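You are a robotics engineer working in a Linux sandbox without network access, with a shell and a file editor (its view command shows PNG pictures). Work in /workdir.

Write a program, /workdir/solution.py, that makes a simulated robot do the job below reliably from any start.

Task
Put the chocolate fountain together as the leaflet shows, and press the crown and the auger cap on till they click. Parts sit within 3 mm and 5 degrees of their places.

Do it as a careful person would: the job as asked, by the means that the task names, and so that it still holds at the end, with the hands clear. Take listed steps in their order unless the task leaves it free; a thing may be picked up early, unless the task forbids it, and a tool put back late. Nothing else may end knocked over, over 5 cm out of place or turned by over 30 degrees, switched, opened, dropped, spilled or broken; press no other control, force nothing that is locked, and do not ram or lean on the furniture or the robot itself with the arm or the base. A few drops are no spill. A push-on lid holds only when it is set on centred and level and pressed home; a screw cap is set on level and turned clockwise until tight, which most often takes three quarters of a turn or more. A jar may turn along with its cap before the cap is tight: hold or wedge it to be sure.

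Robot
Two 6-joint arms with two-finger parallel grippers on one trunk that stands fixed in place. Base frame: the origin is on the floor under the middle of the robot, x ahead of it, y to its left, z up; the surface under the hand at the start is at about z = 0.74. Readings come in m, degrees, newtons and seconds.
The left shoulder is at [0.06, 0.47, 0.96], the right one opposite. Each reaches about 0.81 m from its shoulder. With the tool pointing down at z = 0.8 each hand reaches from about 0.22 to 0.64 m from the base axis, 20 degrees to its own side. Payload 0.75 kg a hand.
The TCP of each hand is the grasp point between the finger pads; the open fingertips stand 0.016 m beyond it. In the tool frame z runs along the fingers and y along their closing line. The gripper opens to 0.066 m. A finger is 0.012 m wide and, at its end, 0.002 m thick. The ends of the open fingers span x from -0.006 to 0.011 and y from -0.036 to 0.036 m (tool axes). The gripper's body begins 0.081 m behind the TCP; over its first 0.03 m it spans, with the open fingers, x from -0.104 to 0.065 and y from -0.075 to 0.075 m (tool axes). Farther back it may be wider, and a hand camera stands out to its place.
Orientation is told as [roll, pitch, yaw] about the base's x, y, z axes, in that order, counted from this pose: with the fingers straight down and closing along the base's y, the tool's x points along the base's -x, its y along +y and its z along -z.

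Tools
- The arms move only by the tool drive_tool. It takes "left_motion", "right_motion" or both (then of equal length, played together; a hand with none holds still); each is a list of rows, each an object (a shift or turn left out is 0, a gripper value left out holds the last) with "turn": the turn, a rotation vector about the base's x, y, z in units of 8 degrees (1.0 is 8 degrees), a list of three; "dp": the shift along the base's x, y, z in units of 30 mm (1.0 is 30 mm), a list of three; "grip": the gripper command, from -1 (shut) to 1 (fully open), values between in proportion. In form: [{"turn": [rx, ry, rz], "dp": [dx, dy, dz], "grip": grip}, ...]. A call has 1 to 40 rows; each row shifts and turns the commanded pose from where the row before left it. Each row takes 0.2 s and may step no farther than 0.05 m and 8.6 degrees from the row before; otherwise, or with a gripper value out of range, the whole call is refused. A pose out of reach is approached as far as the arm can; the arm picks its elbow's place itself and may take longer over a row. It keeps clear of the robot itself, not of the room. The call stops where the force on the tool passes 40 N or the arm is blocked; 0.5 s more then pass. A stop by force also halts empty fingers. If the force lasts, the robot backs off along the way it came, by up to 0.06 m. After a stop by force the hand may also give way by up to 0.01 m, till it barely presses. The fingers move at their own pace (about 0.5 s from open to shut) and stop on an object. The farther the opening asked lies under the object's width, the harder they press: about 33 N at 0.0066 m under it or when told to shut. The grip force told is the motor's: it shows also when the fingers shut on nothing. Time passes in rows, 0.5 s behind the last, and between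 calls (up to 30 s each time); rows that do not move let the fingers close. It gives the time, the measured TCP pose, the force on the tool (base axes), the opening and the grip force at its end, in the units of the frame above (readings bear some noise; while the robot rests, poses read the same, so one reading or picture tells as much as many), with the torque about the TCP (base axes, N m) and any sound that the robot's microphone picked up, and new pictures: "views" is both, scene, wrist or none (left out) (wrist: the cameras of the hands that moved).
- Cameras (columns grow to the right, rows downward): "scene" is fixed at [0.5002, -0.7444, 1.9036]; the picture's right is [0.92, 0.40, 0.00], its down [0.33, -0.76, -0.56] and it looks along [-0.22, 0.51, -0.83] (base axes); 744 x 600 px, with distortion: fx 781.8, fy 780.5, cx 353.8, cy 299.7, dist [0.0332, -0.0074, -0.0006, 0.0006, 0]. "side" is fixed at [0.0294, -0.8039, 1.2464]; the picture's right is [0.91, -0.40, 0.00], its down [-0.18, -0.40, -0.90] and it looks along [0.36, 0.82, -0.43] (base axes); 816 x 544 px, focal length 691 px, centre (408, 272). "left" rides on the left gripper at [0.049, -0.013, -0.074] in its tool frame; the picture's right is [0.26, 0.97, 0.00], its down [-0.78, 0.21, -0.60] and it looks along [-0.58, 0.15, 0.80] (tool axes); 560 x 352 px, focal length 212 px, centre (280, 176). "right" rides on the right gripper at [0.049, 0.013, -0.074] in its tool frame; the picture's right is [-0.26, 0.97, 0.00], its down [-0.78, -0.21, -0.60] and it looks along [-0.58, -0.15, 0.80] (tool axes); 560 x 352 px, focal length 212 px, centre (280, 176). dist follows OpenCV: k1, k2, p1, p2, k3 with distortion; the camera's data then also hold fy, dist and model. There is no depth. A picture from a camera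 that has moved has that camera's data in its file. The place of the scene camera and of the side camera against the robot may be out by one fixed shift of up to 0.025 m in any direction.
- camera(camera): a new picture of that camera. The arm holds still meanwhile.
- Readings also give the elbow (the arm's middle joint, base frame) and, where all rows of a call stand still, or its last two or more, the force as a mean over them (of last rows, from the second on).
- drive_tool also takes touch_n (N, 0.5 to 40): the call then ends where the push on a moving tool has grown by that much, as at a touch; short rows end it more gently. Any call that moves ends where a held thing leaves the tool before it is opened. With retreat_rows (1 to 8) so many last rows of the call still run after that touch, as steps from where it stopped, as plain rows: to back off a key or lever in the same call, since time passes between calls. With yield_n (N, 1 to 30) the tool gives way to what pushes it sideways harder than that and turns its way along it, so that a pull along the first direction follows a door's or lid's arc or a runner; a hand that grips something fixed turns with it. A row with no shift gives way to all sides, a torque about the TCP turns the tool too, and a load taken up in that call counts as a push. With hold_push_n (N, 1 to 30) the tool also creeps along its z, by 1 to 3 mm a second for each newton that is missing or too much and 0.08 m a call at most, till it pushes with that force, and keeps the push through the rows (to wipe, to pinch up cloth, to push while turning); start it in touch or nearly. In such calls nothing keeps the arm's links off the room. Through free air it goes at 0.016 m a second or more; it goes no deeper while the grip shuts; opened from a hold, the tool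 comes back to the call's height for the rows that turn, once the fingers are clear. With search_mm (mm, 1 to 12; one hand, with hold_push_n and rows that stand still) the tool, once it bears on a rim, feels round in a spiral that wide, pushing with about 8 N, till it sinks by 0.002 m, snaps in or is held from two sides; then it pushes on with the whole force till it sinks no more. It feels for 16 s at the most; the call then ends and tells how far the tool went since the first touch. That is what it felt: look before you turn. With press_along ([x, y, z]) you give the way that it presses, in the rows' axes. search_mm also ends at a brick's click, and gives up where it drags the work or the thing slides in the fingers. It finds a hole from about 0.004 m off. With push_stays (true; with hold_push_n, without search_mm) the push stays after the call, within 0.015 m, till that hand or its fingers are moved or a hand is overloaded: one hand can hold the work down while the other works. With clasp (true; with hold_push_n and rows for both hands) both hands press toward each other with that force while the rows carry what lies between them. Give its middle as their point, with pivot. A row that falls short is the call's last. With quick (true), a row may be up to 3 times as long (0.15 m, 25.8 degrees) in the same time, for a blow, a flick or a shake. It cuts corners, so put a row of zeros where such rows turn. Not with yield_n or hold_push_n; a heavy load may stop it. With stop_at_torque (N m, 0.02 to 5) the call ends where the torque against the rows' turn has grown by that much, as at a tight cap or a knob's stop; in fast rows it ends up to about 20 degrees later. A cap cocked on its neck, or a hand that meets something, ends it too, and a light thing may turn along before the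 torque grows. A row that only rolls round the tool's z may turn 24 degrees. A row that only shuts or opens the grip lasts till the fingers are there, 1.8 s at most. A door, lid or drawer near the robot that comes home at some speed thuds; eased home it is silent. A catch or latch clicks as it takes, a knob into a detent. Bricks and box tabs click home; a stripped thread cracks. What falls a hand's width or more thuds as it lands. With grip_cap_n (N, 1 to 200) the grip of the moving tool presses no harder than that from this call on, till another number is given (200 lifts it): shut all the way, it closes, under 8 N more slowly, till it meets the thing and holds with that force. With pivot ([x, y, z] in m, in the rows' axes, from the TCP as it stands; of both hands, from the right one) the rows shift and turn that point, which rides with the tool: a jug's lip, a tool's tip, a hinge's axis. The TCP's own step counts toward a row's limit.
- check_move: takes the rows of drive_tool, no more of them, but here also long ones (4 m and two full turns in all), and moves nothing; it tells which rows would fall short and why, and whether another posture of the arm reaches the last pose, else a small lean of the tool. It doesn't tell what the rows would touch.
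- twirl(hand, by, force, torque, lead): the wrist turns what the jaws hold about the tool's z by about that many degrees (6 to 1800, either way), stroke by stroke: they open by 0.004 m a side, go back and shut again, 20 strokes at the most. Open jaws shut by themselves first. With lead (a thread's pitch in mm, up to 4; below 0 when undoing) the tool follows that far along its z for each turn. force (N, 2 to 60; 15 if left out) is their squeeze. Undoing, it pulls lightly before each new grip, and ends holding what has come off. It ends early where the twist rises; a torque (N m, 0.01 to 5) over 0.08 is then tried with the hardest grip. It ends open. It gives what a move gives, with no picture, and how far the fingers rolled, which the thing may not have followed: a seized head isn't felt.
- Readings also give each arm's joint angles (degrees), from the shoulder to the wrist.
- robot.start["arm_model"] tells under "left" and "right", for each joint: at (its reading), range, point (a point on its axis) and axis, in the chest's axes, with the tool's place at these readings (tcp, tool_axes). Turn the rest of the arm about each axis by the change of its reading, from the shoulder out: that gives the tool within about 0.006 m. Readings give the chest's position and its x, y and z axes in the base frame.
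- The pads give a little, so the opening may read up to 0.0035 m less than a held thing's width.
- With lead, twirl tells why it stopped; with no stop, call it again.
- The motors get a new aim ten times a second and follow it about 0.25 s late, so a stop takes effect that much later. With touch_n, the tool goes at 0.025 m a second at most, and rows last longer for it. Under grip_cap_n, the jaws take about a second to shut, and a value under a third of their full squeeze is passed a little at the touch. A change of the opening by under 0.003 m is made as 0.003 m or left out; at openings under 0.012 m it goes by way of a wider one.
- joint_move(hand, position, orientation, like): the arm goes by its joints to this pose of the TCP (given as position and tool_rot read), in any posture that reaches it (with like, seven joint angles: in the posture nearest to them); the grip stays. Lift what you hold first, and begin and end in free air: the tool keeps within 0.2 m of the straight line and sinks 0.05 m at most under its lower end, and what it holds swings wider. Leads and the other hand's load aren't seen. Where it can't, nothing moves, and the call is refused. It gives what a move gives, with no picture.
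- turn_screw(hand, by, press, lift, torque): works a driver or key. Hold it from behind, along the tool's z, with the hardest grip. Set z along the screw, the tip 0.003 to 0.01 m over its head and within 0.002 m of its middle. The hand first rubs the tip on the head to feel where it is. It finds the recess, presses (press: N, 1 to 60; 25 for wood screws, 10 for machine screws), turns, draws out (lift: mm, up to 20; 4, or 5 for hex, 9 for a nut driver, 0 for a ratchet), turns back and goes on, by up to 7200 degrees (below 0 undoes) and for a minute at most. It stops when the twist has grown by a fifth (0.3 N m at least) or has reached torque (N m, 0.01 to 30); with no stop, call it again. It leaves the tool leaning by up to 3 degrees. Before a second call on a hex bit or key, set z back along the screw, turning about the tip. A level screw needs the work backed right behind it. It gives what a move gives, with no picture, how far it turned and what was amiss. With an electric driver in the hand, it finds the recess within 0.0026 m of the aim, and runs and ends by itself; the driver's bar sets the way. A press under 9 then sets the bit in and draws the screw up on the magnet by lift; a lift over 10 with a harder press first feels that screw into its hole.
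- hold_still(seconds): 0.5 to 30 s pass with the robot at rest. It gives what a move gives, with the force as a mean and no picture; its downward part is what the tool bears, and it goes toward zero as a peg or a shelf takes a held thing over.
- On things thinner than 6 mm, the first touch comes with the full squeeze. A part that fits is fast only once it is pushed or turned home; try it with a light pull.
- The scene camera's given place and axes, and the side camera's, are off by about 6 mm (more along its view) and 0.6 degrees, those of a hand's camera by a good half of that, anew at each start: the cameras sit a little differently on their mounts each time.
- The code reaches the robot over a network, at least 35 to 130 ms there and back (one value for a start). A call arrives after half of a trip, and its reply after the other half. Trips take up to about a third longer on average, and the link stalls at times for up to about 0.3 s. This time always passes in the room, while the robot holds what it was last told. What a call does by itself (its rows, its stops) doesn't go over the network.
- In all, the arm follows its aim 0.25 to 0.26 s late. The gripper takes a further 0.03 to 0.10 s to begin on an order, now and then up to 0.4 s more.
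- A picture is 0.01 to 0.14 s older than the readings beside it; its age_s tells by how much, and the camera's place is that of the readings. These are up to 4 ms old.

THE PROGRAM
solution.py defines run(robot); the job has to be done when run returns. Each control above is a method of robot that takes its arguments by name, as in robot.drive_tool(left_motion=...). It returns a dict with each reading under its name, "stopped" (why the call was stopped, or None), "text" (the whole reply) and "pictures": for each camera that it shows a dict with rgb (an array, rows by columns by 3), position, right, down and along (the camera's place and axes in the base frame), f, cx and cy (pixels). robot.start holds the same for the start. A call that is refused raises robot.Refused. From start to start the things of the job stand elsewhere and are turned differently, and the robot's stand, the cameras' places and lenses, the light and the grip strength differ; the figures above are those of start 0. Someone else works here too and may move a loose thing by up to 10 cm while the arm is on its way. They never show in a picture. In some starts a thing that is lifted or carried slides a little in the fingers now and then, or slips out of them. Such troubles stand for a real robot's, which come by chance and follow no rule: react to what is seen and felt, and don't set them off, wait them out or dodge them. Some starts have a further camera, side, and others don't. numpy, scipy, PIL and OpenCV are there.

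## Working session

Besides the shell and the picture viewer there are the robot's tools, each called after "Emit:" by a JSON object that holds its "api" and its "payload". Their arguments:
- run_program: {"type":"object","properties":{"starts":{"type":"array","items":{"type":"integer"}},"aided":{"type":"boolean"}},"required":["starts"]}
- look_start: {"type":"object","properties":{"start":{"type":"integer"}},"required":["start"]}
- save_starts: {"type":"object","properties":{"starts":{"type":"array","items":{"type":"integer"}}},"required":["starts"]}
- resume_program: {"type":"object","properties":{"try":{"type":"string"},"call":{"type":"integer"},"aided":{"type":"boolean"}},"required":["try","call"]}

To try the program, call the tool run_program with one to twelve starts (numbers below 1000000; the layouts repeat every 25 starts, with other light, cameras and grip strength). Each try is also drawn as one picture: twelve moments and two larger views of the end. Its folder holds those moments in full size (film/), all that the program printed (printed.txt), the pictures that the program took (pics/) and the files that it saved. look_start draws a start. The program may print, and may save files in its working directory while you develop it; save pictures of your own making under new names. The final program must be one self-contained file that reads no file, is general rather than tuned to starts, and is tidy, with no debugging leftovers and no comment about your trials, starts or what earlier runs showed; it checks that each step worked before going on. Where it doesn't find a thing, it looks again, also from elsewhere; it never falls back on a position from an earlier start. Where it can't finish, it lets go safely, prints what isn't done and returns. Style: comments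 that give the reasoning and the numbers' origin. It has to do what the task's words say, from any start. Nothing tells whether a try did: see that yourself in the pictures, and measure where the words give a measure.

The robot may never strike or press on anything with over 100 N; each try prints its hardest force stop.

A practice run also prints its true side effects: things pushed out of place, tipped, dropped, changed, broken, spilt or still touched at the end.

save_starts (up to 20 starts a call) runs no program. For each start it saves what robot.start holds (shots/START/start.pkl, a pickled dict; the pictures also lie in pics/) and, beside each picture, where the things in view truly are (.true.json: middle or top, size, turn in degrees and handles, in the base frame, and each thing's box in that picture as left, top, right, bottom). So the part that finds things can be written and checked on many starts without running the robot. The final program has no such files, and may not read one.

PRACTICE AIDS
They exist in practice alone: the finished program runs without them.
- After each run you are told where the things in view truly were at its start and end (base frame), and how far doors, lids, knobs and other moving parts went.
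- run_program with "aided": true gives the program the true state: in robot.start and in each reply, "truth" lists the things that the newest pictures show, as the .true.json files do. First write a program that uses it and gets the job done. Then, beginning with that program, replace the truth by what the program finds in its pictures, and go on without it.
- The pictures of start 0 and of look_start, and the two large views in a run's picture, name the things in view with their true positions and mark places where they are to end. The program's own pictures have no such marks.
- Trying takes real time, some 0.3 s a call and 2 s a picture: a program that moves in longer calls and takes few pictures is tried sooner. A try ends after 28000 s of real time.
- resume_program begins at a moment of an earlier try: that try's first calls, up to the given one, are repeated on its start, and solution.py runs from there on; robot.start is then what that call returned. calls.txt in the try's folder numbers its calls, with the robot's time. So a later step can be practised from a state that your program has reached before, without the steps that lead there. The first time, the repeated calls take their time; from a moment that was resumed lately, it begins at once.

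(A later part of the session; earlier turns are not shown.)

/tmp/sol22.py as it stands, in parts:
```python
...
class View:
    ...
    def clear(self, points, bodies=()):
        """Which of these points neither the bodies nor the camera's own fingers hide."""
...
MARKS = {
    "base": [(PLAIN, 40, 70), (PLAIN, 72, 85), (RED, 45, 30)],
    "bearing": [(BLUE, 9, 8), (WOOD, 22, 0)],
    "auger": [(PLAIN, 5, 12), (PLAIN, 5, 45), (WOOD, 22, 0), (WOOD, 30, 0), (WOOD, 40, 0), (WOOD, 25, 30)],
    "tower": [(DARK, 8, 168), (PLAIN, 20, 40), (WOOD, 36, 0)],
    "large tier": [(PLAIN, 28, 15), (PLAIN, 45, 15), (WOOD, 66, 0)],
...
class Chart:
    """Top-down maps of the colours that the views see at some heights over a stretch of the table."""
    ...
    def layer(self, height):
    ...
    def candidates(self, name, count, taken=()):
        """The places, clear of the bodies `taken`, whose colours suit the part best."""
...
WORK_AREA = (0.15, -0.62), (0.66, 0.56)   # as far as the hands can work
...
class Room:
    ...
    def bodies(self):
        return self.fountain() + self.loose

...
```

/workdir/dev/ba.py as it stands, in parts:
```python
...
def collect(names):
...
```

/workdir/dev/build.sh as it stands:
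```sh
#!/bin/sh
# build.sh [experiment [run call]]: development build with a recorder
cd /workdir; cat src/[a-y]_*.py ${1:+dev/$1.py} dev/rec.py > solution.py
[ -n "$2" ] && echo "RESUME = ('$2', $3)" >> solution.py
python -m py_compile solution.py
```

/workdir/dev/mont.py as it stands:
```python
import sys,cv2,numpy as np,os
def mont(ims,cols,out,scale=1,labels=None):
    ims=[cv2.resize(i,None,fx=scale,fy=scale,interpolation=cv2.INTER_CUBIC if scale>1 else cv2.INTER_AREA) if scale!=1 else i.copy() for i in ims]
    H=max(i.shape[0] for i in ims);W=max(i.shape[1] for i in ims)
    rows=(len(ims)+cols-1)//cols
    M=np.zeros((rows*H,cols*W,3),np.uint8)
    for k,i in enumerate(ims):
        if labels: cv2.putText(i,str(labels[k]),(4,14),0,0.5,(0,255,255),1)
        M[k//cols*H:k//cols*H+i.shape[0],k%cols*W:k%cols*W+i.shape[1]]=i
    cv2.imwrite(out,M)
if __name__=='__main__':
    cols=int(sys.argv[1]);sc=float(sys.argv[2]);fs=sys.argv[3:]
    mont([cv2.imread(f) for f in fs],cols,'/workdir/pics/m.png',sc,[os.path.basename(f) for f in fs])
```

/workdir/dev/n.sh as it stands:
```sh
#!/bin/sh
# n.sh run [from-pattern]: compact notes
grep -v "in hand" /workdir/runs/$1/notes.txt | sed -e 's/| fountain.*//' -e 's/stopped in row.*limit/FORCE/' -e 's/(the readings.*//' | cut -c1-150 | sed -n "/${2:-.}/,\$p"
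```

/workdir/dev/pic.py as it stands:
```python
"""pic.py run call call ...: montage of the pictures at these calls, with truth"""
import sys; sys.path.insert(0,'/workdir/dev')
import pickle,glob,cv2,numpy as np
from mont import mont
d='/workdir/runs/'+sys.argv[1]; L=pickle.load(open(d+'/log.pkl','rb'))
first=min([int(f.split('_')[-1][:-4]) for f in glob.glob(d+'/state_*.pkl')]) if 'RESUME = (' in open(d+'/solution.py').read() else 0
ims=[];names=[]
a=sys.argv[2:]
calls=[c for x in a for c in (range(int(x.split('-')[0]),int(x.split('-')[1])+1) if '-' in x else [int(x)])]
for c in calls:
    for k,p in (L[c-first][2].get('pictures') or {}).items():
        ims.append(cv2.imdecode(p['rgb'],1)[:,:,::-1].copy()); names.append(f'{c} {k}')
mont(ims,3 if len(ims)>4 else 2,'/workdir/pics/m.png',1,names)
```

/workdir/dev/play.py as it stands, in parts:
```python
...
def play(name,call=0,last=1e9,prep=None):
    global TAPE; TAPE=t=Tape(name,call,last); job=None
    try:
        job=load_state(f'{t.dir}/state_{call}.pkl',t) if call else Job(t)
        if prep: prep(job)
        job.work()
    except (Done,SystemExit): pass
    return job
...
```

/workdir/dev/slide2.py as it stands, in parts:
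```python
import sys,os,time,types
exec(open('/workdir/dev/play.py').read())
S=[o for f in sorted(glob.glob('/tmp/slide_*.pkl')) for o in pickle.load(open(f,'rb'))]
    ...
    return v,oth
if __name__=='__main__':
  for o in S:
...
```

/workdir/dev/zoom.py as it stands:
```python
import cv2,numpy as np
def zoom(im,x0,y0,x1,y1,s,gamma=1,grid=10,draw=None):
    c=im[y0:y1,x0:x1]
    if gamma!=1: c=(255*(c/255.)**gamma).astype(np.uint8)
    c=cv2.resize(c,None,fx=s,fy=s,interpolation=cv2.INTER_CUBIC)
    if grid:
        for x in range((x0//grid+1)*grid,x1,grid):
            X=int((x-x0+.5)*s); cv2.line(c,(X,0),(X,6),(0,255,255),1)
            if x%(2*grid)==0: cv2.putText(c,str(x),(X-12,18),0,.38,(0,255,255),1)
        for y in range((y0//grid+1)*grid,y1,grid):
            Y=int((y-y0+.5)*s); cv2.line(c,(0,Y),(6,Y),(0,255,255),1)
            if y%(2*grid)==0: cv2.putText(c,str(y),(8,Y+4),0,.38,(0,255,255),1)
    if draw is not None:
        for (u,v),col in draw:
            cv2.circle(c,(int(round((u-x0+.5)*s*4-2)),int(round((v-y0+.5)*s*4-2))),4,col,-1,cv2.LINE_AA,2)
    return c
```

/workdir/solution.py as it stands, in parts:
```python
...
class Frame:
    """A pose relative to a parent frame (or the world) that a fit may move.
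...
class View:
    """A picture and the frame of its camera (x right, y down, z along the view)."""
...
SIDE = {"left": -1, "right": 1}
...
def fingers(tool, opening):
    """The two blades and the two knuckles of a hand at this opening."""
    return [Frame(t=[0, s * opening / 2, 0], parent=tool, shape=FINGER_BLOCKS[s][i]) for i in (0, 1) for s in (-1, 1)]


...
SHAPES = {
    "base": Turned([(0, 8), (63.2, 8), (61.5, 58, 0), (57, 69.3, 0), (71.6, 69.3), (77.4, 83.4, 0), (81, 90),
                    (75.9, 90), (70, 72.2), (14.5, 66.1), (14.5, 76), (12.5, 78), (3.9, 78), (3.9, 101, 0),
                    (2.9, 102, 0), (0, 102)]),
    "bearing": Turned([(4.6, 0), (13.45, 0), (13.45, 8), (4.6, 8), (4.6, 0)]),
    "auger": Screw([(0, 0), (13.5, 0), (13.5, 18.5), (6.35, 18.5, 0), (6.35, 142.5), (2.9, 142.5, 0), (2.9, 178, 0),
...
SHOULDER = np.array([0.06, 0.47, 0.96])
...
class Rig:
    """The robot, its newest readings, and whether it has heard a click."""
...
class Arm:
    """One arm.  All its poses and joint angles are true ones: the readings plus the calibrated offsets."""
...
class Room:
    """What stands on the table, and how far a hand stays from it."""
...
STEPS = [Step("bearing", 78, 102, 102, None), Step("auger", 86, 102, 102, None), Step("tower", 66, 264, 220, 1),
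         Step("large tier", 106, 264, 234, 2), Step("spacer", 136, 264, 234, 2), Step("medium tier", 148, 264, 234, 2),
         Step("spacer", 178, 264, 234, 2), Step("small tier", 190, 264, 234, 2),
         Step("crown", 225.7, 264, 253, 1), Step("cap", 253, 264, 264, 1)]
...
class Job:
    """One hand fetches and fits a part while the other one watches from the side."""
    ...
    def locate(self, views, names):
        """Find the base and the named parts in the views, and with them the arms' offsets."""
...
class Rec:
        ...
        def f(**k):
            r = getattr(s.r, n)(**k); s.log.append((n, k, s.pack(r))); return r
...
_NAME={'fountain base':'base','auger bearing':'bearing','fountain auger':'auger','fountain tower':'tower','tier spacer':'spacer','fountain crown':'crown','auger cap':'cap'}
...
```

View /workdir/runs/025_start19/film.png

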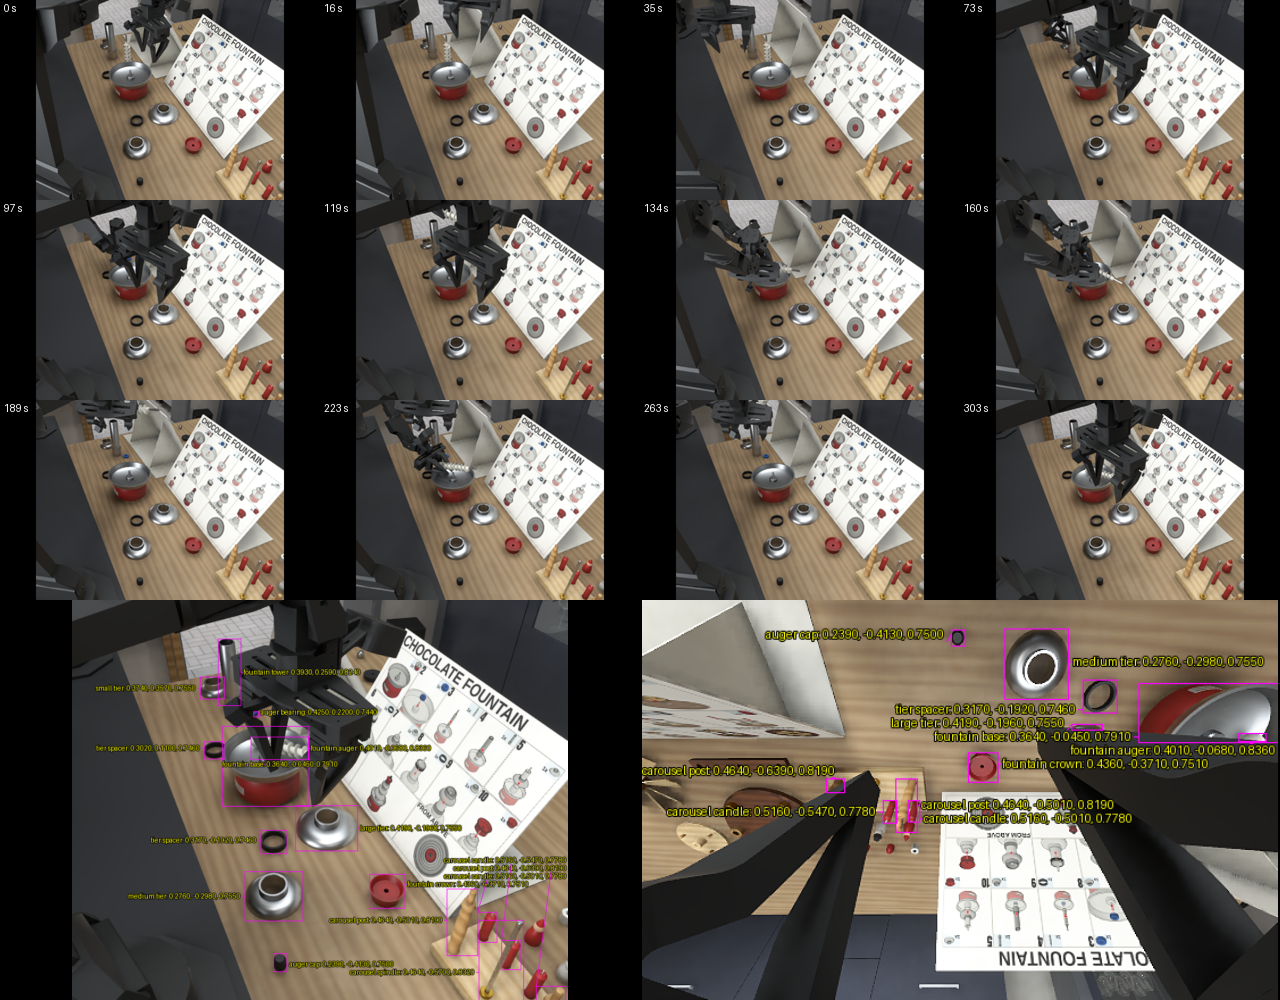

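```bash
cd /workdir && grep locate runs/025_start23/notes.txt | head -2; grep locate runs/025_start19/notes.txt | head -1; cat > dev/tr.py <<'E'
"""tr.py run a b part-substring arm: truth trace"""
import sys,pickle,glob
d='/workdir/runs/'+sys.argv[1]; L=pickle.load(open(d+'/log.pkl','rb')); arm=sys.argv[5] if len(sys.argv)>5 else 'left'
first=min([int(f.split('_')[-1][:-4]) for f in glob.glob(d+'/state_*.pkl')]) if 'RESUME = (' in open(d+'/solution.py').read() else 0
for i in range(int(sys.argv[2]),int(sys.argv[3])+1):
    n,k,r=L[i-first]
    print(i,n[:5],k.get('camera') or k.get('hand') or [(a[:1],len(b)) for a,b in k.items()],r.get(arm+'_position'),r.get(arm+'_tool_rot'),r.get(arm+'_grip_width'),r.get(arm+'_force'),[(t['centre'],t.get('tilt')) for t in r.get('truth',[]) if any(p in t['name'] for p in sys.argv[4].split(','))],(r.get('stopped') or '')[:70],r.get('heard') or '')
E
python dev/tr.py 025_start19 50 68 'fountain auger'; python dev/pic.py 025_start19 38-70
```

```text
  locate True 14 views 0.75/8297 base [413.4, 26.0, 740.2] [('lar', 0.89), ('med', 0.86), ('cro', 0.81), ('cap', 0.81), ('sma', 0.81), ('bea', 0.8), ('spa', 0.63), ('spa', 0.6), ('aug', 0.36), ('tow', 0.81)] offsets [[-2.1, 0.1, -0.0, 3.1, -2.0, -0.6], [-2.4, -0.4, -0.1, 4.4, 3.3, -0.1]]
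  locate True 14 views 0.75/8030 base [412.9, 25.8, 740.1] [('lar', 0.88), ('med', 0.85), ('sma', 0.84), ('cap', 0.81), ('cro', 0.8), ('spa', 0.7), ('spa', 0.63), ('aug', 0.32), ('tow', 0.8)] offsets [[-2.2, 0.1, 0.1, 3.3, -2.1, -0.7], [-2.4, -0.4, 0.0, 4.2, 3.3, -0.0]]
  locate True 14 views 0.75/7468 base [358.5, -27.8, 740.0] [('tow', 0.83), ('lar', 0.8), ('med', 0.78), ('sma', 0.78), ('cap', 0.76), ('spa', 0.73), ('cro', 0.73), ('spa', 0.69), ('bea', 0.57), ('aug', 0.32)] offsets [[0.2, 0.1, -0.1, 0.3, 1.5, 2.1], [0.6, 0.3, -0.1, -1.0, -0.3, -3.0]]
50 drive [('l', 8)] [0.387, 0.261, 0.8473] [-0.6, -51.1, -31.6] 0.0348 [0.5, -1.1, 1.6] [([0.399, 0.108, 0.829], 0)]  
51 drive [('l', 3)] [0.3883, 0.2597, 0.843] [-1.0, -52.0, -31.2] 0.0348 [-3.3, 1.2, 11.2] [([0.399, 0.108, 0.829], 0)]  
52 drive [('l', 3)] [0.3884, 0.2598, 0.8431] [-0.9, -52.0, -31.3] 0.0538 [1.0, -0.7, 2.5] [([0.399, 0.108, 0.829], 0)]  
53 drive [('l', 4)] [0.3586, 0.2791, 0.8688] [-0.9, -51.6, -31.2] 0.0538 [5.0, -2.7, -5.2] [([0.399, 0.108, 0.829], 0)]  
54 drive [('l', 3)] [0.3579, 0.2786, 0.9126] [-0.6, -50.9, -31.9] 0.0449 [0.6, 0.0, -5.6] [([0.399, 0.108, 0.829], 0)]  
55 joint left [0.3578, 0.2793, 0.9333] [-0.9, -51.2, -31.6] 0.0449 [0.1, -0.4, -6.1] [([0.399, 0.108, 0.829], 0)]  
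56 joint left [0.3579, 0.28, 0.9549] [-0.6, -51.1, -31.7] 0.0449 [1.2, -0.9, -5.5] [([0.399, 0.108, 0.829], 0)]  
57 joint left [0.3573, 0.2784, 0.9765] [-0.8, -51.1, -31.8] 0.0449 [-0.5, -0.7, -5.0] [([0.399, 0.108, 0.829], 0)]  
58 drive [('l', 36)] [0.3958, 0.1719, 0.7887] [-3.6, -44.0, 38.6] 0.0449 [-3.7, 4.9, 3.9] [([0.483, 0.145, 0.756], 88)]  
59 camer left None None None None [([0.482, 0.152, 0.756], 88)]  
60 drive [('l', 9)] [0.4246, 0.1898, 0.7633] [-3.8, -44.2, 41.6] 0.0449 [1.5, -2.1, 11.3] [([0.485, 0.201, 0.756], 88)]  
61 drive [('l', 6)] [0.424, 0.19, 0.763] [-3.1, -44.6, 40.4] 0.0449 [-1.5, -0.4, 16.8] [([0.484, 0.202, 0.756], 88)]  
62 drive [('l', 6)] [0.4238, 0.1901, 0.7628] [-2.6, -44.3, 40.1] 0.0452 [-1.8, -0.1, 20.2] [([0.484, 0.202, 0.756], 88)]  
63 drive [('l', 6)] [0.4241, 0.1898, 0.7627] [-2.7, -44.5, 39.7] 0.0449 [0.2, -2.2, 21.4] [([0.484, 0.202, 0.756], 88)]  
64 drive [('l', 6)] [0.4241, 0.1897, 0.7627] [-2.6, -44.1, 39.8] 0.0452 [-1.0, -1.9, 25.3] [([0.484, 0.202, 0.756], 88)]  
65 drive [('l', 3)] [0.4241, 0.1909, 0.7624] [-2.5, -44.4, 40.0] 0.0248 [-2.8, 3.0, 25.8] [([0.471, 0.228, 0.759], 93)]  
66 drive [('l', 4)] [0.4162, 0.1956, 0.7834] [-2.1, -42.7, 41.9] 0.0248 [5.1, -5.1, -6.4] [([0.462, 0.234, 0.778], 95)]  
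67 camer left None None None None [([0.461, 0.234, 0.778], 95)]  
68 drive [('l', 40)] [0.3553, -0.0296, 1.0673] [-3.7, -46.1, -55.0] 0.0248 [-4.8, 8.1, -3.0] [([0.386, -0.074, 1.056], 94)]  
```

View /workdir/pics/m.png

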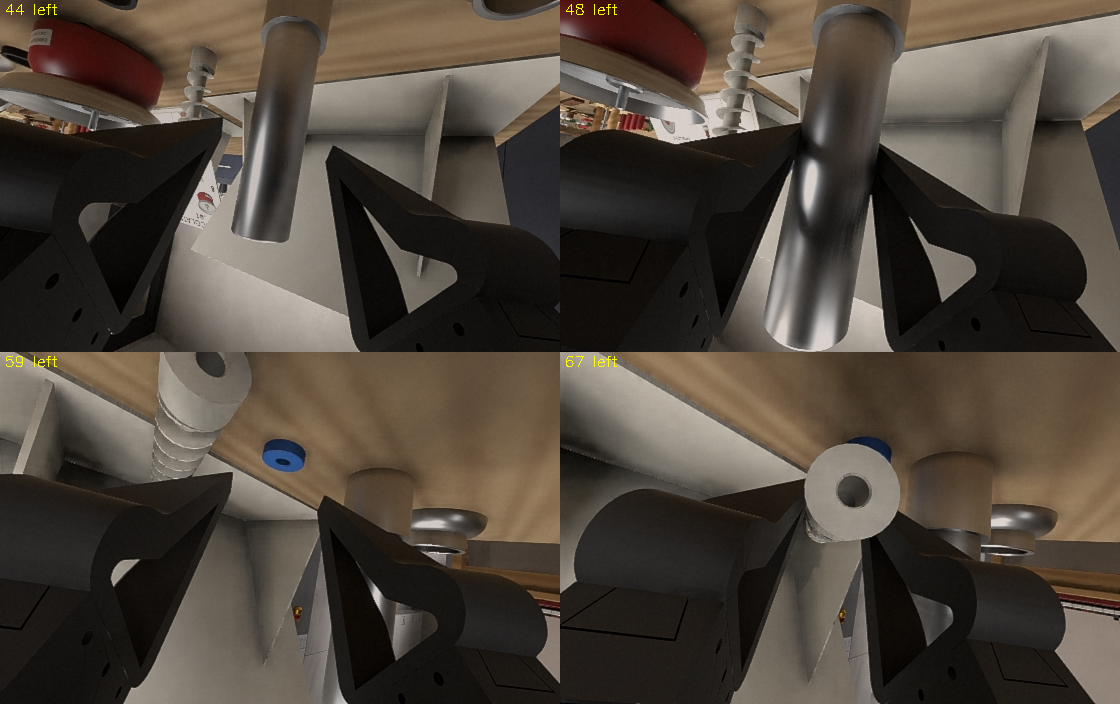

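```bash
cd /workdir && sh dev/build.sh && cat > dev/surv.py <<'E'
"""dump the views of the first survey of a run"""
import sys,os
run_=sys.argv[1]
os.environ['SOL']=f'/workdir/runs/{run_}/solution.py'
exec(open('/workdir/dev/play.py').read())
old=Job.locate
def grab(s,views,names):
    pics=[p for l in TAPE.L[1:TAPE.i+1] if l[0]=='camera' for p in l[2]['pictures'].values()]
    T={}
    for l in TAPE.L[:TAPE.i+1]:
        for t in l[2].get('truth',[]):
            n=_NAME.get(t['name'],t['name'])
            if n in SHAPES: T[(n,tuple(np.round(t['centre'],2)) if n=='spacer' else 0)]=t['centre']
    pickle.dump(dict(run=run_,pics=pics,views=[(v.arm.name,v.tool.R,v.tool.t,v.read,v.fingers[1].t[1]*2) for v in views],mounts={a.name:a.mount for a in s.arms},truth=[(k[0],c) for k,c in T.items()]),open(f'/tmp/surv_{run_}.pkl','wb'))
    raise Done
Job.locate=grab
play(run_)
E
ls runs | grep -E "^02[245]" | xargs -P 2 -n 1 python dev/surv.py 2>&1 | tail; ls /tmp/surv_* | wc -l
cat > dev/surv2.py <<'E'
import sys,os,time,types
exec(open('/workdir/dev/play.py').read())
def load(run_):
    o=pickle.load(open(f'/tmp/surv_{run_}.pkl','rb'))
    j=Job.__new__(Job); j.rig=Rig.__new__(Rig); j.room=Room(); j.base_seen=False; arms={}
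    for n in SIDE:
        a=arms[n]=Arm.__new__(Arm); a.rig=j.rig; a.name=n; a.shoulder=SHOULDER*[1,-SIDE[n],1]; a.offset=np.zeros(6); a.mount=o['mounts'][n]
    j.arms=j.rig.arms=list(arms.values()); views=[]
    for p,(n,R,t,read,op) in zip(o['pics'],o['views']):
        tool=Frame(R,t); v=View(dict(p,rgb=cv2.imdecode(p['rgb'],1)),Frame(*arms[n].mount,parent=tool)); v.arm,v.tool,v.fingers,v.read=arms[n],tool,fingers(tool,op),read; views.append(v)
    return j,views,o['truth']
def report(run_):
    j,views,T=load(run_); t0=time.time(); ok=j.locate(views,[s.name for s in STEPS]); out=[]
    shift=j.room.base.t[:2]-[c for n,c in T if n=='base'][0][:2]
    for b in sorted(j.room.loose,key=lambda b:b.name):
        e=min([np.linalg.norm(b.t[:2]-shift-c[:2]) for n,c in T if n==b.name]+[1])
        out.append('%s %.2f'%(b.name[:3],b.merit)+('(%.0f!)'%(e*1e3) if e>.012 else ''))
    print(run_,len(j.room.loose),*out,'%.0fs'%(time.time()-t0),flush=True)
if __name__=='__main__':
    for r in sys.argv[1:]: report(r)
E
ls /tmp/surv_* | sed 's/.*surv_//;s/.pkl//' | xargs -P 2 -n 14 python dev/surv2.py
```

```text
28
022_start0 10 aug 0.59 bea 0.60 cap 0.76 cro 0.74 lar 0.81 med 0.69 sma 0.73 spa 0.69 spa 0.59 tow 0.68 14s
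024_start7 10 aug 0.59 bea 0.77 cap 0.75 cro 0.73 lar 0.82 med 0.83 sma 0.70 spa 0.70 spa 0.67 tow 0.71 15s
022_start2 10 aug 0.70 bea 0.86 cap 0.72 cro 0.69 lar 0.80 med 0.84 sma 0.86 spa 0.77 spa 0.73 tow 0.85 13s
024_start9 10 aug 0.68 bea 0.80 cap 0.81 cro 0.76 lar 0.80 med 0.78 sma 0.74 spa 0.75 spa 0.67 tow 0.81 12s
025_start16 10 aug 0.52 bea 0.74 cap 0.72 cro 0.74 lar 0.77 med 0.77 sma 0.76 spa 0.73 spa 0.56 tow 0.68 16s
022_start3 10 aug 0.70 bea 0.82 cap 0.82 cro 0.71 lar 0.78 med 0.82 sma 0.85 spa 0.83 spa 0.76 tow 0.82 16s
025_start17 10 aug 0.73 bea 0.83 cap 0.75 cro 0.73 lar 0.81 med 0.84 sma 0.81 spa 0.75 spa 0.74 tow 0.81 14s
022_start8 10 aug 0.57 bea 0.79 cap 0.64 cro 0.74 lar 0.77 med 0.76 sma 0.76 spa 0.78 spa 0.65 tow 0.71 14s
025_start18 10 aug 0.65 bea 0.76 cap 0.82 cro 0.76 lar 0.81 med 0.80 sma 0.77 spa 0.69 spa 0.54 tow 0.74 13s
024_start1 10 aug 0.51 bea 0.69 cap 0.66 cro 0.54 lar 0.61 med 0.61 sma 0.68 spa 0.59 spa 0.53 tow 0.66 12s
025_start19 10 aug 0.32(614!) bea 0.57 cap 0.76 cro 0.73 lar 0.80 med 0.78 sma 0.78 spa 0.73 spa 0.69 tow 0.83 10s
024_start10 10 aug 0.67 bea 0.83 cap 0.83 cro 0.77 lar 0.84 med 0.81 sma 0.85 spa 0.77 spa 0.76 tow 0.79 10s
024_start11 10 aug 0.57 bea 0.77 cap 0.72 cro 0.67 lar 0.72 med 0.78 sma 0.78 spa 0.72 spa 0.69 tow 0.80 13s
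025_start20 10 aug 0.67 bea 0.83 cap 0.82 cro 0.73 lar 0.81 med 0.72 sma 0.79 spa 0.76 spa 0.72 tow 0.80 14s
024_start12 10 aug 0.62 bea 0.73 cap 0.73 cro 0.69 lar 0.70 med 0.72 sma 0.84 spa 0.70 spa 0.57 tow 0.78 11s
025_start21 10 aug 0.53 bea 0.74 cap 0.74 cro 0.69 lar 0.72 med 0.78 sma 0.79 spa 0.70 spa 0.61 tow 0.68 15s
024_start13 10 aug 0.71 bea 0.82 cap 0.82 cro 0.73 lar 0.82 med 0.85 sma 0.85 spa 0.80 spa 0.75 tow 0.81 14s
025_start22 10 aug 0.70 bea 0.78 cap 0.62 cro 0.80 lar 0.81 med 0.75 sma 0.84 spa 0.85 spa 0.72 tow 0.75 16s
024_start14 10 aug 0.64 bea 0.79 cap 0.68 cro 0.66 lar 0.73 med 0.77 sma 0.81 spa 0.80 spa 0.68 tow 0.75 11s
025_start23 10 aug 0.36(631!) bea 0.80 cap 0.81 cro 0.81 lar 0.89 med 0.86 sma 0.81 spa 0.63 spa 0.60 tow 0.81 12s
024_start15 10 aug 0.68 bea 0.82 cap 0.80 cro 0.79 lar 0.81 med 0.74 sma 0.83 spa 0.78 spa 0.75 tow 0.75 11s
025_start24 10 aug 0.62 bea 0.78 cap 0.78 cro 0.71 lar 0.71 med 0.73 sma 0.80 spa 0.78 spa 0.69 tow 0.77 211s
025_start25 10 aug 0.67 bea 0.66 cap 0.73 cro 0.71 lar 0.79 med 0.76 sma 0.78 spa 0.72 spa 0.71 tow 0.81 10s
025_start5 10 aug 0.63 bea 0.71 cap 0.73 cro 0.65 lar 0.80 med 0.70 sma 0.69 spa 0.76 spa 0.57 tow 0.59 9s
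025_start9 10 aug 0.66 bea 0.70 cap 0.81 cro 0.79 lar 0.80 med 0.80 sma 0.59 spa 0.75 spa 0.67 tow 0.67 9sxargs: python: terminated by signal 9
```

```bash
cd /workdir && sed -i 's/^    j,views,T=load(run_); t0/    FITS.clear(); j,views,T=load(run_); t0/' dev/surv2.py && cat > dev/surv3.py <<'E'
exec(open('/workdir/dev/surv2.py').read().split("if __name__")[0])
import gc
for r in sys.argv[1:]:
    FITS.clear(); gc.collect(); j,views,T=load(r); j.locate(views,[s.name for s in STEPS if s.name!='auger'])
    shift=j.room.base.t[:2]-[c for n,c in T if n=='base'][0][:2]; ch=Chart(views,*WORK_AREA); out=[]
    for n in MARKS:
        if n=='base': continue
        for c in [c for m,c in T if m==n]:
            C=ch.candidates(n,25,[j.room.base]); d=[np.linalg.norm(p[:2]-shift-c[:2]) for p in C]; k=int(np.argmin(d)); out.append('%s %d/%.0f'%(n[:3],k,d[k]*1e3))
    print(r,*out,flush=True)
    c=[c for m,c in T if m=='auger'][0][:2]+shift
    pickle.dump(dict(grid=ch.grid,layers={h:ch.layer(h).astype(np.float16) for h in (0,12,30,45,60,80,100,120)},auger=c,known=[(b.name,b.t) for b in j.room.bodies()]),open(f'/tmp/chart_{r}.pkl','wb'))
E
ls /tmp/surv_* | sed 's/.*surv_//;s/.pkl//' | xargs -P 2 -n 4 python dev/surv3.py
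```

```text
024_start1 bea 0/4 aug 0/3 tow 1/3 lar 0/5 med 0/8 sma 0/5 spa 1/3 spa 0/9 cro 0/1 cap 0/5
022_start0 bea 0/1 aug 0/2 tow 0/3 lar 0/0 med 0/2 sma 1/2 spa 0/3 spa 1/2 cro 0/6 cap 0/3
024_start10 bea 0/2 aug 0/4 tow 0/1 lar 0/1 med 1/3 sma 1/2 spa 1/3 spa 0/3 cro 0/4 cap 0/4
022_start2 bea 0/2 aug 2/3 tow 0/1 lar 0/1 med 1/2 sma 1/0 spa 0/1 spa 1/0 cro 0/3 cap 0/3
024_start11 bea 0/3 aug 0/5 tow 1/3 lar 0/6 med 0/8 sma 1/2 spa 0/4 spa 1/3 cro 0/1 cap 0/3
022_start3 bea 0/3 aug 2/10 tow 0/2 lar 0/1 med 0/2 sma 1/2 spa 0/6 spa 1/2 cro 0/9 cap 0/5
024_start12 bea 0/1 aug 0/1 tow 1/2 lar 0/4 med 1/4 sma 1/0 spa 0/2 spa 1/1 cro 0/4 cap 0/3
022_start8 bea 0/1 aug 0/5 tow 0/4 lar 0/2 med 0/1 sma 5/3 spa 1/2 spa 0/1 cro 0/6 cap 0/3
024_start13 bea 0/3 aug 1/3 tow 0/3 lar 0/1 med 1/2 sma 1/3 spa 0/1 spa 1/3 cro 0/6 cap 0/5
024_start5 bea 0/2 aug 0/4 tow 1/1 lar 0/2 med 1/2 sma 1/4 spa 0/1 spa 1/1 cro 0/6 cap 0/4
024_start14 bea 0/1 aug 0/4 tow 0/1 lar 0/1 med 0/3 sma 1/1 spa 1/3 spa 0/1 cro 0/7 cap 0/2
024_start6 bea 0/2 aug 1/0 tow 0/2 lar 0/1 med 1/3 sma 1/1 spa 0/3 spa 1/1 cro 0/6 cap 0/4
024_start15 bea 0/1 aug 1/5 tow 1/2 lar 0/2 med 0/1 sma 1/1 spa 1/2 spa 0/2 cro 0/6 cap 0/4
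024_start7 bea 0/3 aug 0/5 tow 0/0 lar 0/4 med 0/4 sma 2/4 spa 1/3 spa 0/3 cro 0/6 cap 0/4
024_start4 bea 0/0 aug 1/6 tow 0/2 lar 1/5 med 0/7 sma 1/1 spa 0/2 spa 1/7 cro 0/3 cap 0/5
024_start9 bea 0/2 aug 1/5 tow 0/2 lar 0/2 med 1/1 sma 1/6 spa 1/4 spa 0/5 cro 0/7 cap 0/4
025_start16 bea 0/1 aug 0/2 tow 0/4 lar 2/7 med 1/5 sma 0/2 spa 0/2 spa 1/3 cro 0/4 cap 0/3
025_start20 bea 0/1 aug 0/4 tow 4/0 lar 0/1 med 1/1 sma 1/0 spa 1/3 spa 0/1 cro 0/3 cap 0/3
025_start17 bea 0/1 aug 0/3 tow 0/1 lar 0/1 med 1/1 sma 1/3 spa 1/3 spa 0/1 cro 0/3 cap 8/5
025_start21 bea 0/2 aug 6/6 tow 9/3 lar 0/6 med 0/6 sma 7/3 spa 1/3 spa 0/2 cro 0/2 cap 0/3
025_start18 bea 0/2 aug 1/3 tow 0/5 lar 2/8 med 1/7 sma 2/4 spa 0/4 spa 1/7 cro 0/6 cap 0/5
025_start22 bea 0/1 aug 0/4 tow 2/0 lar 1/5 med 0/2 sma 3/2 spa 1/1 spa 0/1 cro 0/8 cap 1/3
025_start19 bea 0/2 aug 8/5 tow 0/1 lar 0/1 med 1/1 sma 1/4 spa 1/3 spa 0/1 cro 0/6 cap 0/3
025_start23 bea 0/2 aug 3/2 tow 4/7 lar 1/9 med 0/8 sma 1/6 spa 0/5 spa 1/4 cro 0/3 cap 0/7
025_start24 bea 0/1 aug 2/5 tow 0/2 lar 0/2 med 1/2 sma 1/2 spa 0/2 spa 1/2 cro 0/4 cap 0/5
025_start25 bea 0/1 aug 2/4 tow 0/3 lar 0/1 med 1/2 sma 1/1 spa 0/2 spa 1/2 cro 0/7 cap 0/4
025_start5 bea 0/1 aug 0/4 tow 0/2 lar 0/2 med 1/3 sma 1/0 spa 0/1 spa 1/2 cro 0/5 cap 0/3
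025_start9 bea 0/2 aug 1/4 tow 0/2 lar 0/2 med 1/1 sma 1/4 spa 1/4 spa 0/4 cro 0/7 cap 0/4
```

```bash
cd /workdir && awk '/spacer$/{n++} n>=2' runs/025_start22/notes.txt | head -30 | sed -e 's/| fountain.*//' -e 's/stopped in row.*limit/FORCE/' -e 's/(the readings.*//' | cut -c1-150; echo; sh dev/n.sh 025_start9 'small tier$' | head -34
```

```text
== [call 269] t=390 spacer
  pick spacer left 8.5 [45.0, 0.0, 0.0] room 34.6 at [375.6, 161.9, 740.0]
  hover moved [15.2, -17.7, 0.9] 0.43/174
    settle z 9 x5 [2.8, -2.4, 6.8]
  !! drive_tool FORCE at 40 N 
  TROUBLE the left arm was stopped (FORCE at 40 N 
-- recover [call 283]
== [call 296] t=430 spacer
  pick spacer left 8.5 [45.0, 0.0, 0.0] room 35.5 at [390.8, 144.2, 740.9]
  hover moved [-9.5, -3.4, 0.9] 0.40/205
    settle z 10 x5 [2.1, -2.9, 5.7]
  in hand [4.6, -0.8, -13.1] turn [-0.9, -2.1, -1.1] 0.39/284 w 40.6
  in hand [0.4, -0.1, -0.7] turn [-0.0, 0.1, -0.1] 0.62/333 w 40.6
  see  [-4.7, -0.8, 268.1] [0.5, -0.9] true [-5.0, -1.0, 253.0] tilt 3 0.62/338 0.25/54 
    settle z 269 x5 [-1.4, 0.6, -7.0]
    settle z 240 x5 [1.1, -0.4, 6.5]
  TROUBLE the spacer is gone from the hand 0.62/734
-- recover [call 332]
  TROUBLE the left arm was stopped (out of reach) 0.62/734
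-- recover [call 336]
== [call 343] t=498 spacer
  locate True 14 views 0.77/4625 base [472.3, -42.4, 740.3] [('sma', 0.83), ('cap', 0.78), ('cro', 0.77)] offsets [[1.3, -0.3, 0.3, -2.3, 1.1, 2.5], [
  locate True 26 views 0.77/7999 base [471.8, -42.9, 740.2] [('sma', 0.86), ('cro', 0.78), ('cap', 0.78)] offsets [[1.3, 0.0, 0.3, -2.4, 0.9, 2.4], [-
  TROUBLE the spacer is not to be seen 0.77/7999
-- recover [call 403]
== [call 407] t=594 spacer
  locate True 14 views 0.76/4641 base [472.1, -43.3, 740.2] [('sma', 0.86), ('cap', 0.77), ('cro', 0.76)] offsets [[1.2, 0.1, 0.3, -2.3, 0.8, 2.5], [-
  locate True 26 views 0.77/8040 base [472.0, -43.4, 740.0] [('sma', 0.87), ('cap', 0.78), ('cro', 0.78)] offsets [[1.2, 0.1, 0.2, -2.4, 0.8, 2.4], [-
  TROUBLE the spacer is not to be seen 0.77/8040
-- recover [call 467]

== [call 311] t=446 small tier
  pick small tier left 25.0 [45.0, 0.0, -45.0] room 42.2 at [321.6, 301.6, 740.0]
  hover moved [2.6, -2.8, 0.2] 0.83/232
  !! drive_tool FORCE at 40 N 
  TROUBLE the left arm was stopped (FORCE at 40 N 
-- recover [call 316]
== [call 323] t=475 small tier
  pick small tier left 25.0 [45.0, 0.0, -45.0] room 40.8 at [324.2, 298.8, 740.2]
  hover moved [-1.6, -1.9, 0.1] 0.82/237
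  !! drive_tool FORCE at 40 N 
  TROUBLE the left arm was stopped (FORCE at 40 N 
-- recover [call 326]
== [call 333] t=494 small tier
  pick small tier left 25.0 [45.0, 0.0, -45.0] room 42.0 at [322.6, 297.0, 740.3]
  hover moved [-1.3, -3.1, 0.2] 0.83/236
    settle z 25 x1 [0.3, -0.5, -0.7]
  see  [-4.2, 0.4, 278.7] [0.1, 0.2] true [-3.0, 1.0, 278.0] tilt 1 0.71/326 0.63/99 
    settle z 269 x3 [1.0, -1.5, 0.8]
    settle z 240 x1 [1.0, -0.4, 2.1]
  see  [1.2, -0.1, 241.6] [-0.3, 0.3] true [2.0, 0.0, 241.0] tilt 1 0.70/324 0.67/129 
    settle z 236 x2 [0.2, 0.6, -0.1]
    down z 236 [1.5, 3.5, -3.7] F [-2.3, 4.3, -0.5]
    down z 231 [1.0, 3.0, -4.4] F [-4.5, 8.8, -2.6]
    down z 227 [-0.3, 1.6, -2.7] F [-3.4, 6.9, -0.1]
  DIP small tier left [0, 0] -9.7
    down z 213 [0.5, 0.2, 0.6] F [0.2, -1.2, 3.4]
    down z 201 [0.8, -0.1, -0.0] F [-0.5, -0.4, 2.2]
    down z 189 [0.5, -0.2, 1.5] F [-0.1, 0.1, 3.2]
  released
  see  [0.4, -0.1, 190.1] [-0.3, 0.4] true [1.0, 0.0, 190.0] tilt 0 0.72/197 0.69/138 
== [call 362] t=543 crown
  pick crown right 20.0 [35.0, 0.0, 0.0] room 44.7 at [423.6, -388.2, 740.0]
  hover moved [1.7, -2.2, 0.0] 0.90/192
    settle z 20 x2 [-0.8, 1.1, 0.9]
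```

```bash
cd /workdir && python dev/tr.py 025_start22 270 284 'spacer' | cut -c1-230; python dev/tr.py 025_start9 312 327 small | cut -c1-200; python dev/pic.py 025_start22 270-315
```

```text
270 drive [('r', 28)] [0.3895, 0.0472, 1.0177] [1.8, -49.8, -53.2] 0.0655 [-0.7, 0.8, 1.6] [([0.377, 0.16, 0.746], 0), ([0.473, -0.047, 0.882], 0)]  
271 drive [('l', 13)] [0.3464, 0.1801, 0.9533] [1.3, -45.1, -46.6] 0.0655 [1.0, -2.1, 2.4] [([0.377, 0.16, 0.746], 0), ([0.473, -0.047, 0.882], 0)]  
272 joint left [0.3449, 0.1799, 0.9291] [0.7, -45.0, -46.4] 0.0655 [0.7, -1.6, 4.0] [([0.377, 0.16, 0.746], 0), ([0.473, -0.047, 0.882], 0)]  
273 joint left [0.3452, 0.1812, 0.9057] [0.3, -45.0, -45.8] 0.0655 [-0.1, -1.3, 3.9] [([0.377, 0.16, 0.746], 0), ([0.473, -0.047, 0.882], 0)]  
274 joint left [0.3427, 0.1789, 0.881] [0.1, -45.2, -46.1] 0.0655 [0.5, -1.8, 3.3] [([0.377, 0.16, 0.746], 0), ([0.473, -0.047, 0.882], 0)]  
275 joint left [0.342, 0.1794, 0.8578] [-0.3, -45.1, -46.1] 0.0655 [1.7, -1.6, 3.2] [([0.377, 0.16, 0.746], 0), ([0.473, -0.047, 0.882], 0)]  
276 drive [('l', 3)] [0.3395, 0.1781, 0.7861] [-1.4, -45.1, -45.5] 0.0655 [-2.2, 3.9, 4.1] [([0.377, 0.16, 0.746], 0), ([0.473, -0.047, 0.882], 0)]  
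277 camer left None None None None [([0.377, 0.16, 0.746], 0), ([0.473, -0.047, 0.882], 0)]  
278 drive [('l', 11)] [0.3818, 0.1368, 0.7603] [-1.4, -46.7, -45.1] 0.0659 [2.0, 0.2, 9.5] [([0.377, 0.16, 0.746], 0), ([0.473, -0.047, 0.882], 0)]  
279 drive [('l', 6)] [0.3802, 0.1374, 0.7601] [-1.4, -46.3, -45.0] 0.0655 [0.5, 1.8, 14.7] [([0.377, 0.16, 0.746], 0), ([0.473, -0.047, 0.882], 0)]  
280 drive [('l', 6)] [0.3782, 0.1357, 0.7602] [-1.4, -46.3, -45.4] 0.0655 [-1.9, 5.6, 21.6] [([0.377, 0.16, 0.746], 0), ([0.473, -0.047, 0.882], 0)]  
281 drive [('l', 6)] [0.3781, 0.136, 0.7601] [-1.5, -46.4, -45.3] 0.0655 [-4.8, 6.3, 26.6] [([0.377, 0.16, 0.746], 0), ([0.473, -0.047, 0.882], 0)]  
282 drive [('l', 6)] [0.3782, 0.1361, 0.7601] [-1.4, -45.8, -45.6] 0.0655 [-6.5, 6.5, 27.4] [([0.377, 0.16, 0.746], 0), ([0.473, -0.047, 0.882], 0)]  
283 drive [('l', 3)] [0.3798, 0.1375, 0.7602] [-1.4, -45.8, -45.4] 0.0573 [-2.0, 2.5, 2.3] [([0.371, 0.155, 0.747], 3), ([0.473, -0.047, 0.882], 0)] stopped in row 1 (left hand): the force on the tool passed its limit a 
284 drive [('r', 1)] [0.3798, 0.1375, 0.7602] [-1.4, -45.8, -45.4] 0.0573 [-1.6, 2.6, 1.5] [([0.371, 0.154, 0.746], 0), ([0.473, -0.047, 0.882], 0)]  
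312 drive [('r', 23)] [0.3287, -0.0163, 1.0082] [3.1, -50.6, -64.7] 0.0638 [-0.4, 0.5, 1.1] [([0.324, 0.301, 0.755], 0)]  
313 drive [('l', 40)] [0.3079, 0.3391, 0.8439] [1.0, -41.7, -76.0] 0.0638 [1.2, 1.0, 3.6] [([0.324, 0.301, 0.755], 0)]  
314 drive [('l', 2)] [0.3041, 0.3387, 0.7985] [0.3, -42.0, -76.3] 0.0638 [2.4, 0.3, 2.7] [([0.324, 0.301, 0.755], 0)]  
315 camer left None None None None [([0.324, 0.301, 0.755], 0)]  
316 drive [('l', 9)] [0.3276, 0.3043, 0.7804] [1.3, -44.7, -78.8] 0.0638 [0.6, 0.4, -1.8] [([0.323, 0.298, 0.755], 0)] stopped in row 6 (left hand): the force on the tool passed its limit a 
317 drive [('r', 1)] [0.3276, 0.3043, 0.7804] [1.2, -44.7, -78.8] 0.0638 [1.4, 0.7, -1.1] [([0.323, 0.298, 0.755], 0)]  
318 joint right [0.3276, 0.3044, 0.7804] [1.2, -44.7, -78.8] 0.0638 [1.5, -0.2, -1.6] [([0.323, 0.299, 0.755], 0)]  
319 drive [('l', 3)] [0.3275, 0.3044, 0.7804] [1.2, -44.7, -78.8] 0.0638 [1.4, -0.4, -1.3] [([0.323, 0.299, 0.755], 0)]  
320 drive [('l', 23)] [0.3377, 0.3055, 1.0559] [4.1, -44.9, -79.1] 0.0638 [0.8, -1.1, -3.9] [([0.322, 0.299, 0.755], 0)]  
321 joint left [0.3378, 0.3071, 1.0357] [-1.6, -34.1, -60.8] 0.0638 [-0.6, 1.4, -2.3] [([0.322, 0.299, 0.755], 0)]  
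322 joint left [0.3482, 0.3038, 1.0432] [1.5, -32.4, -47.2] 0.0638 [-0.5, 0.3, -2.4] [([0.322, 0.299, 0.755], 0)]  
323 joint left [0.3614, 0.2889, 1.0685] [2.6, -39.2, -33.9] 0.0638 [1.9, 0.1, -3.2] [([0.322, 0.299, 0.755], 0)]  
324 drive [('l', 28)] [0.3091, 0.3337, 0.8015] [-0.2, -42.8, -75.6] 0.0638 [2.0, -0.2, 1.3] [([0.322, 0.299, 0.755], 0)]  
325 camer left None None None None [([0.322, 0.299, 0.755], 0)]  
326 drive [('l', 9)] [0.3268, 0.3007, 0.7798] [0.8, -45.0, -78.8] 0.0638 [1.2, -0.8, -3.1] [([0.322, 0.295, 0.755], 0)] stopped in row 6 (left hand): the force on the tool passed its limit a 
327 drive [('r', 1)] [0.3267, 0.3007, 0.7798] [0.7, -44.9, -78.8] 0.0638 [0.7, -0.6, -2.3] [([0.322, 0.295, 0.755], 0)]  
```

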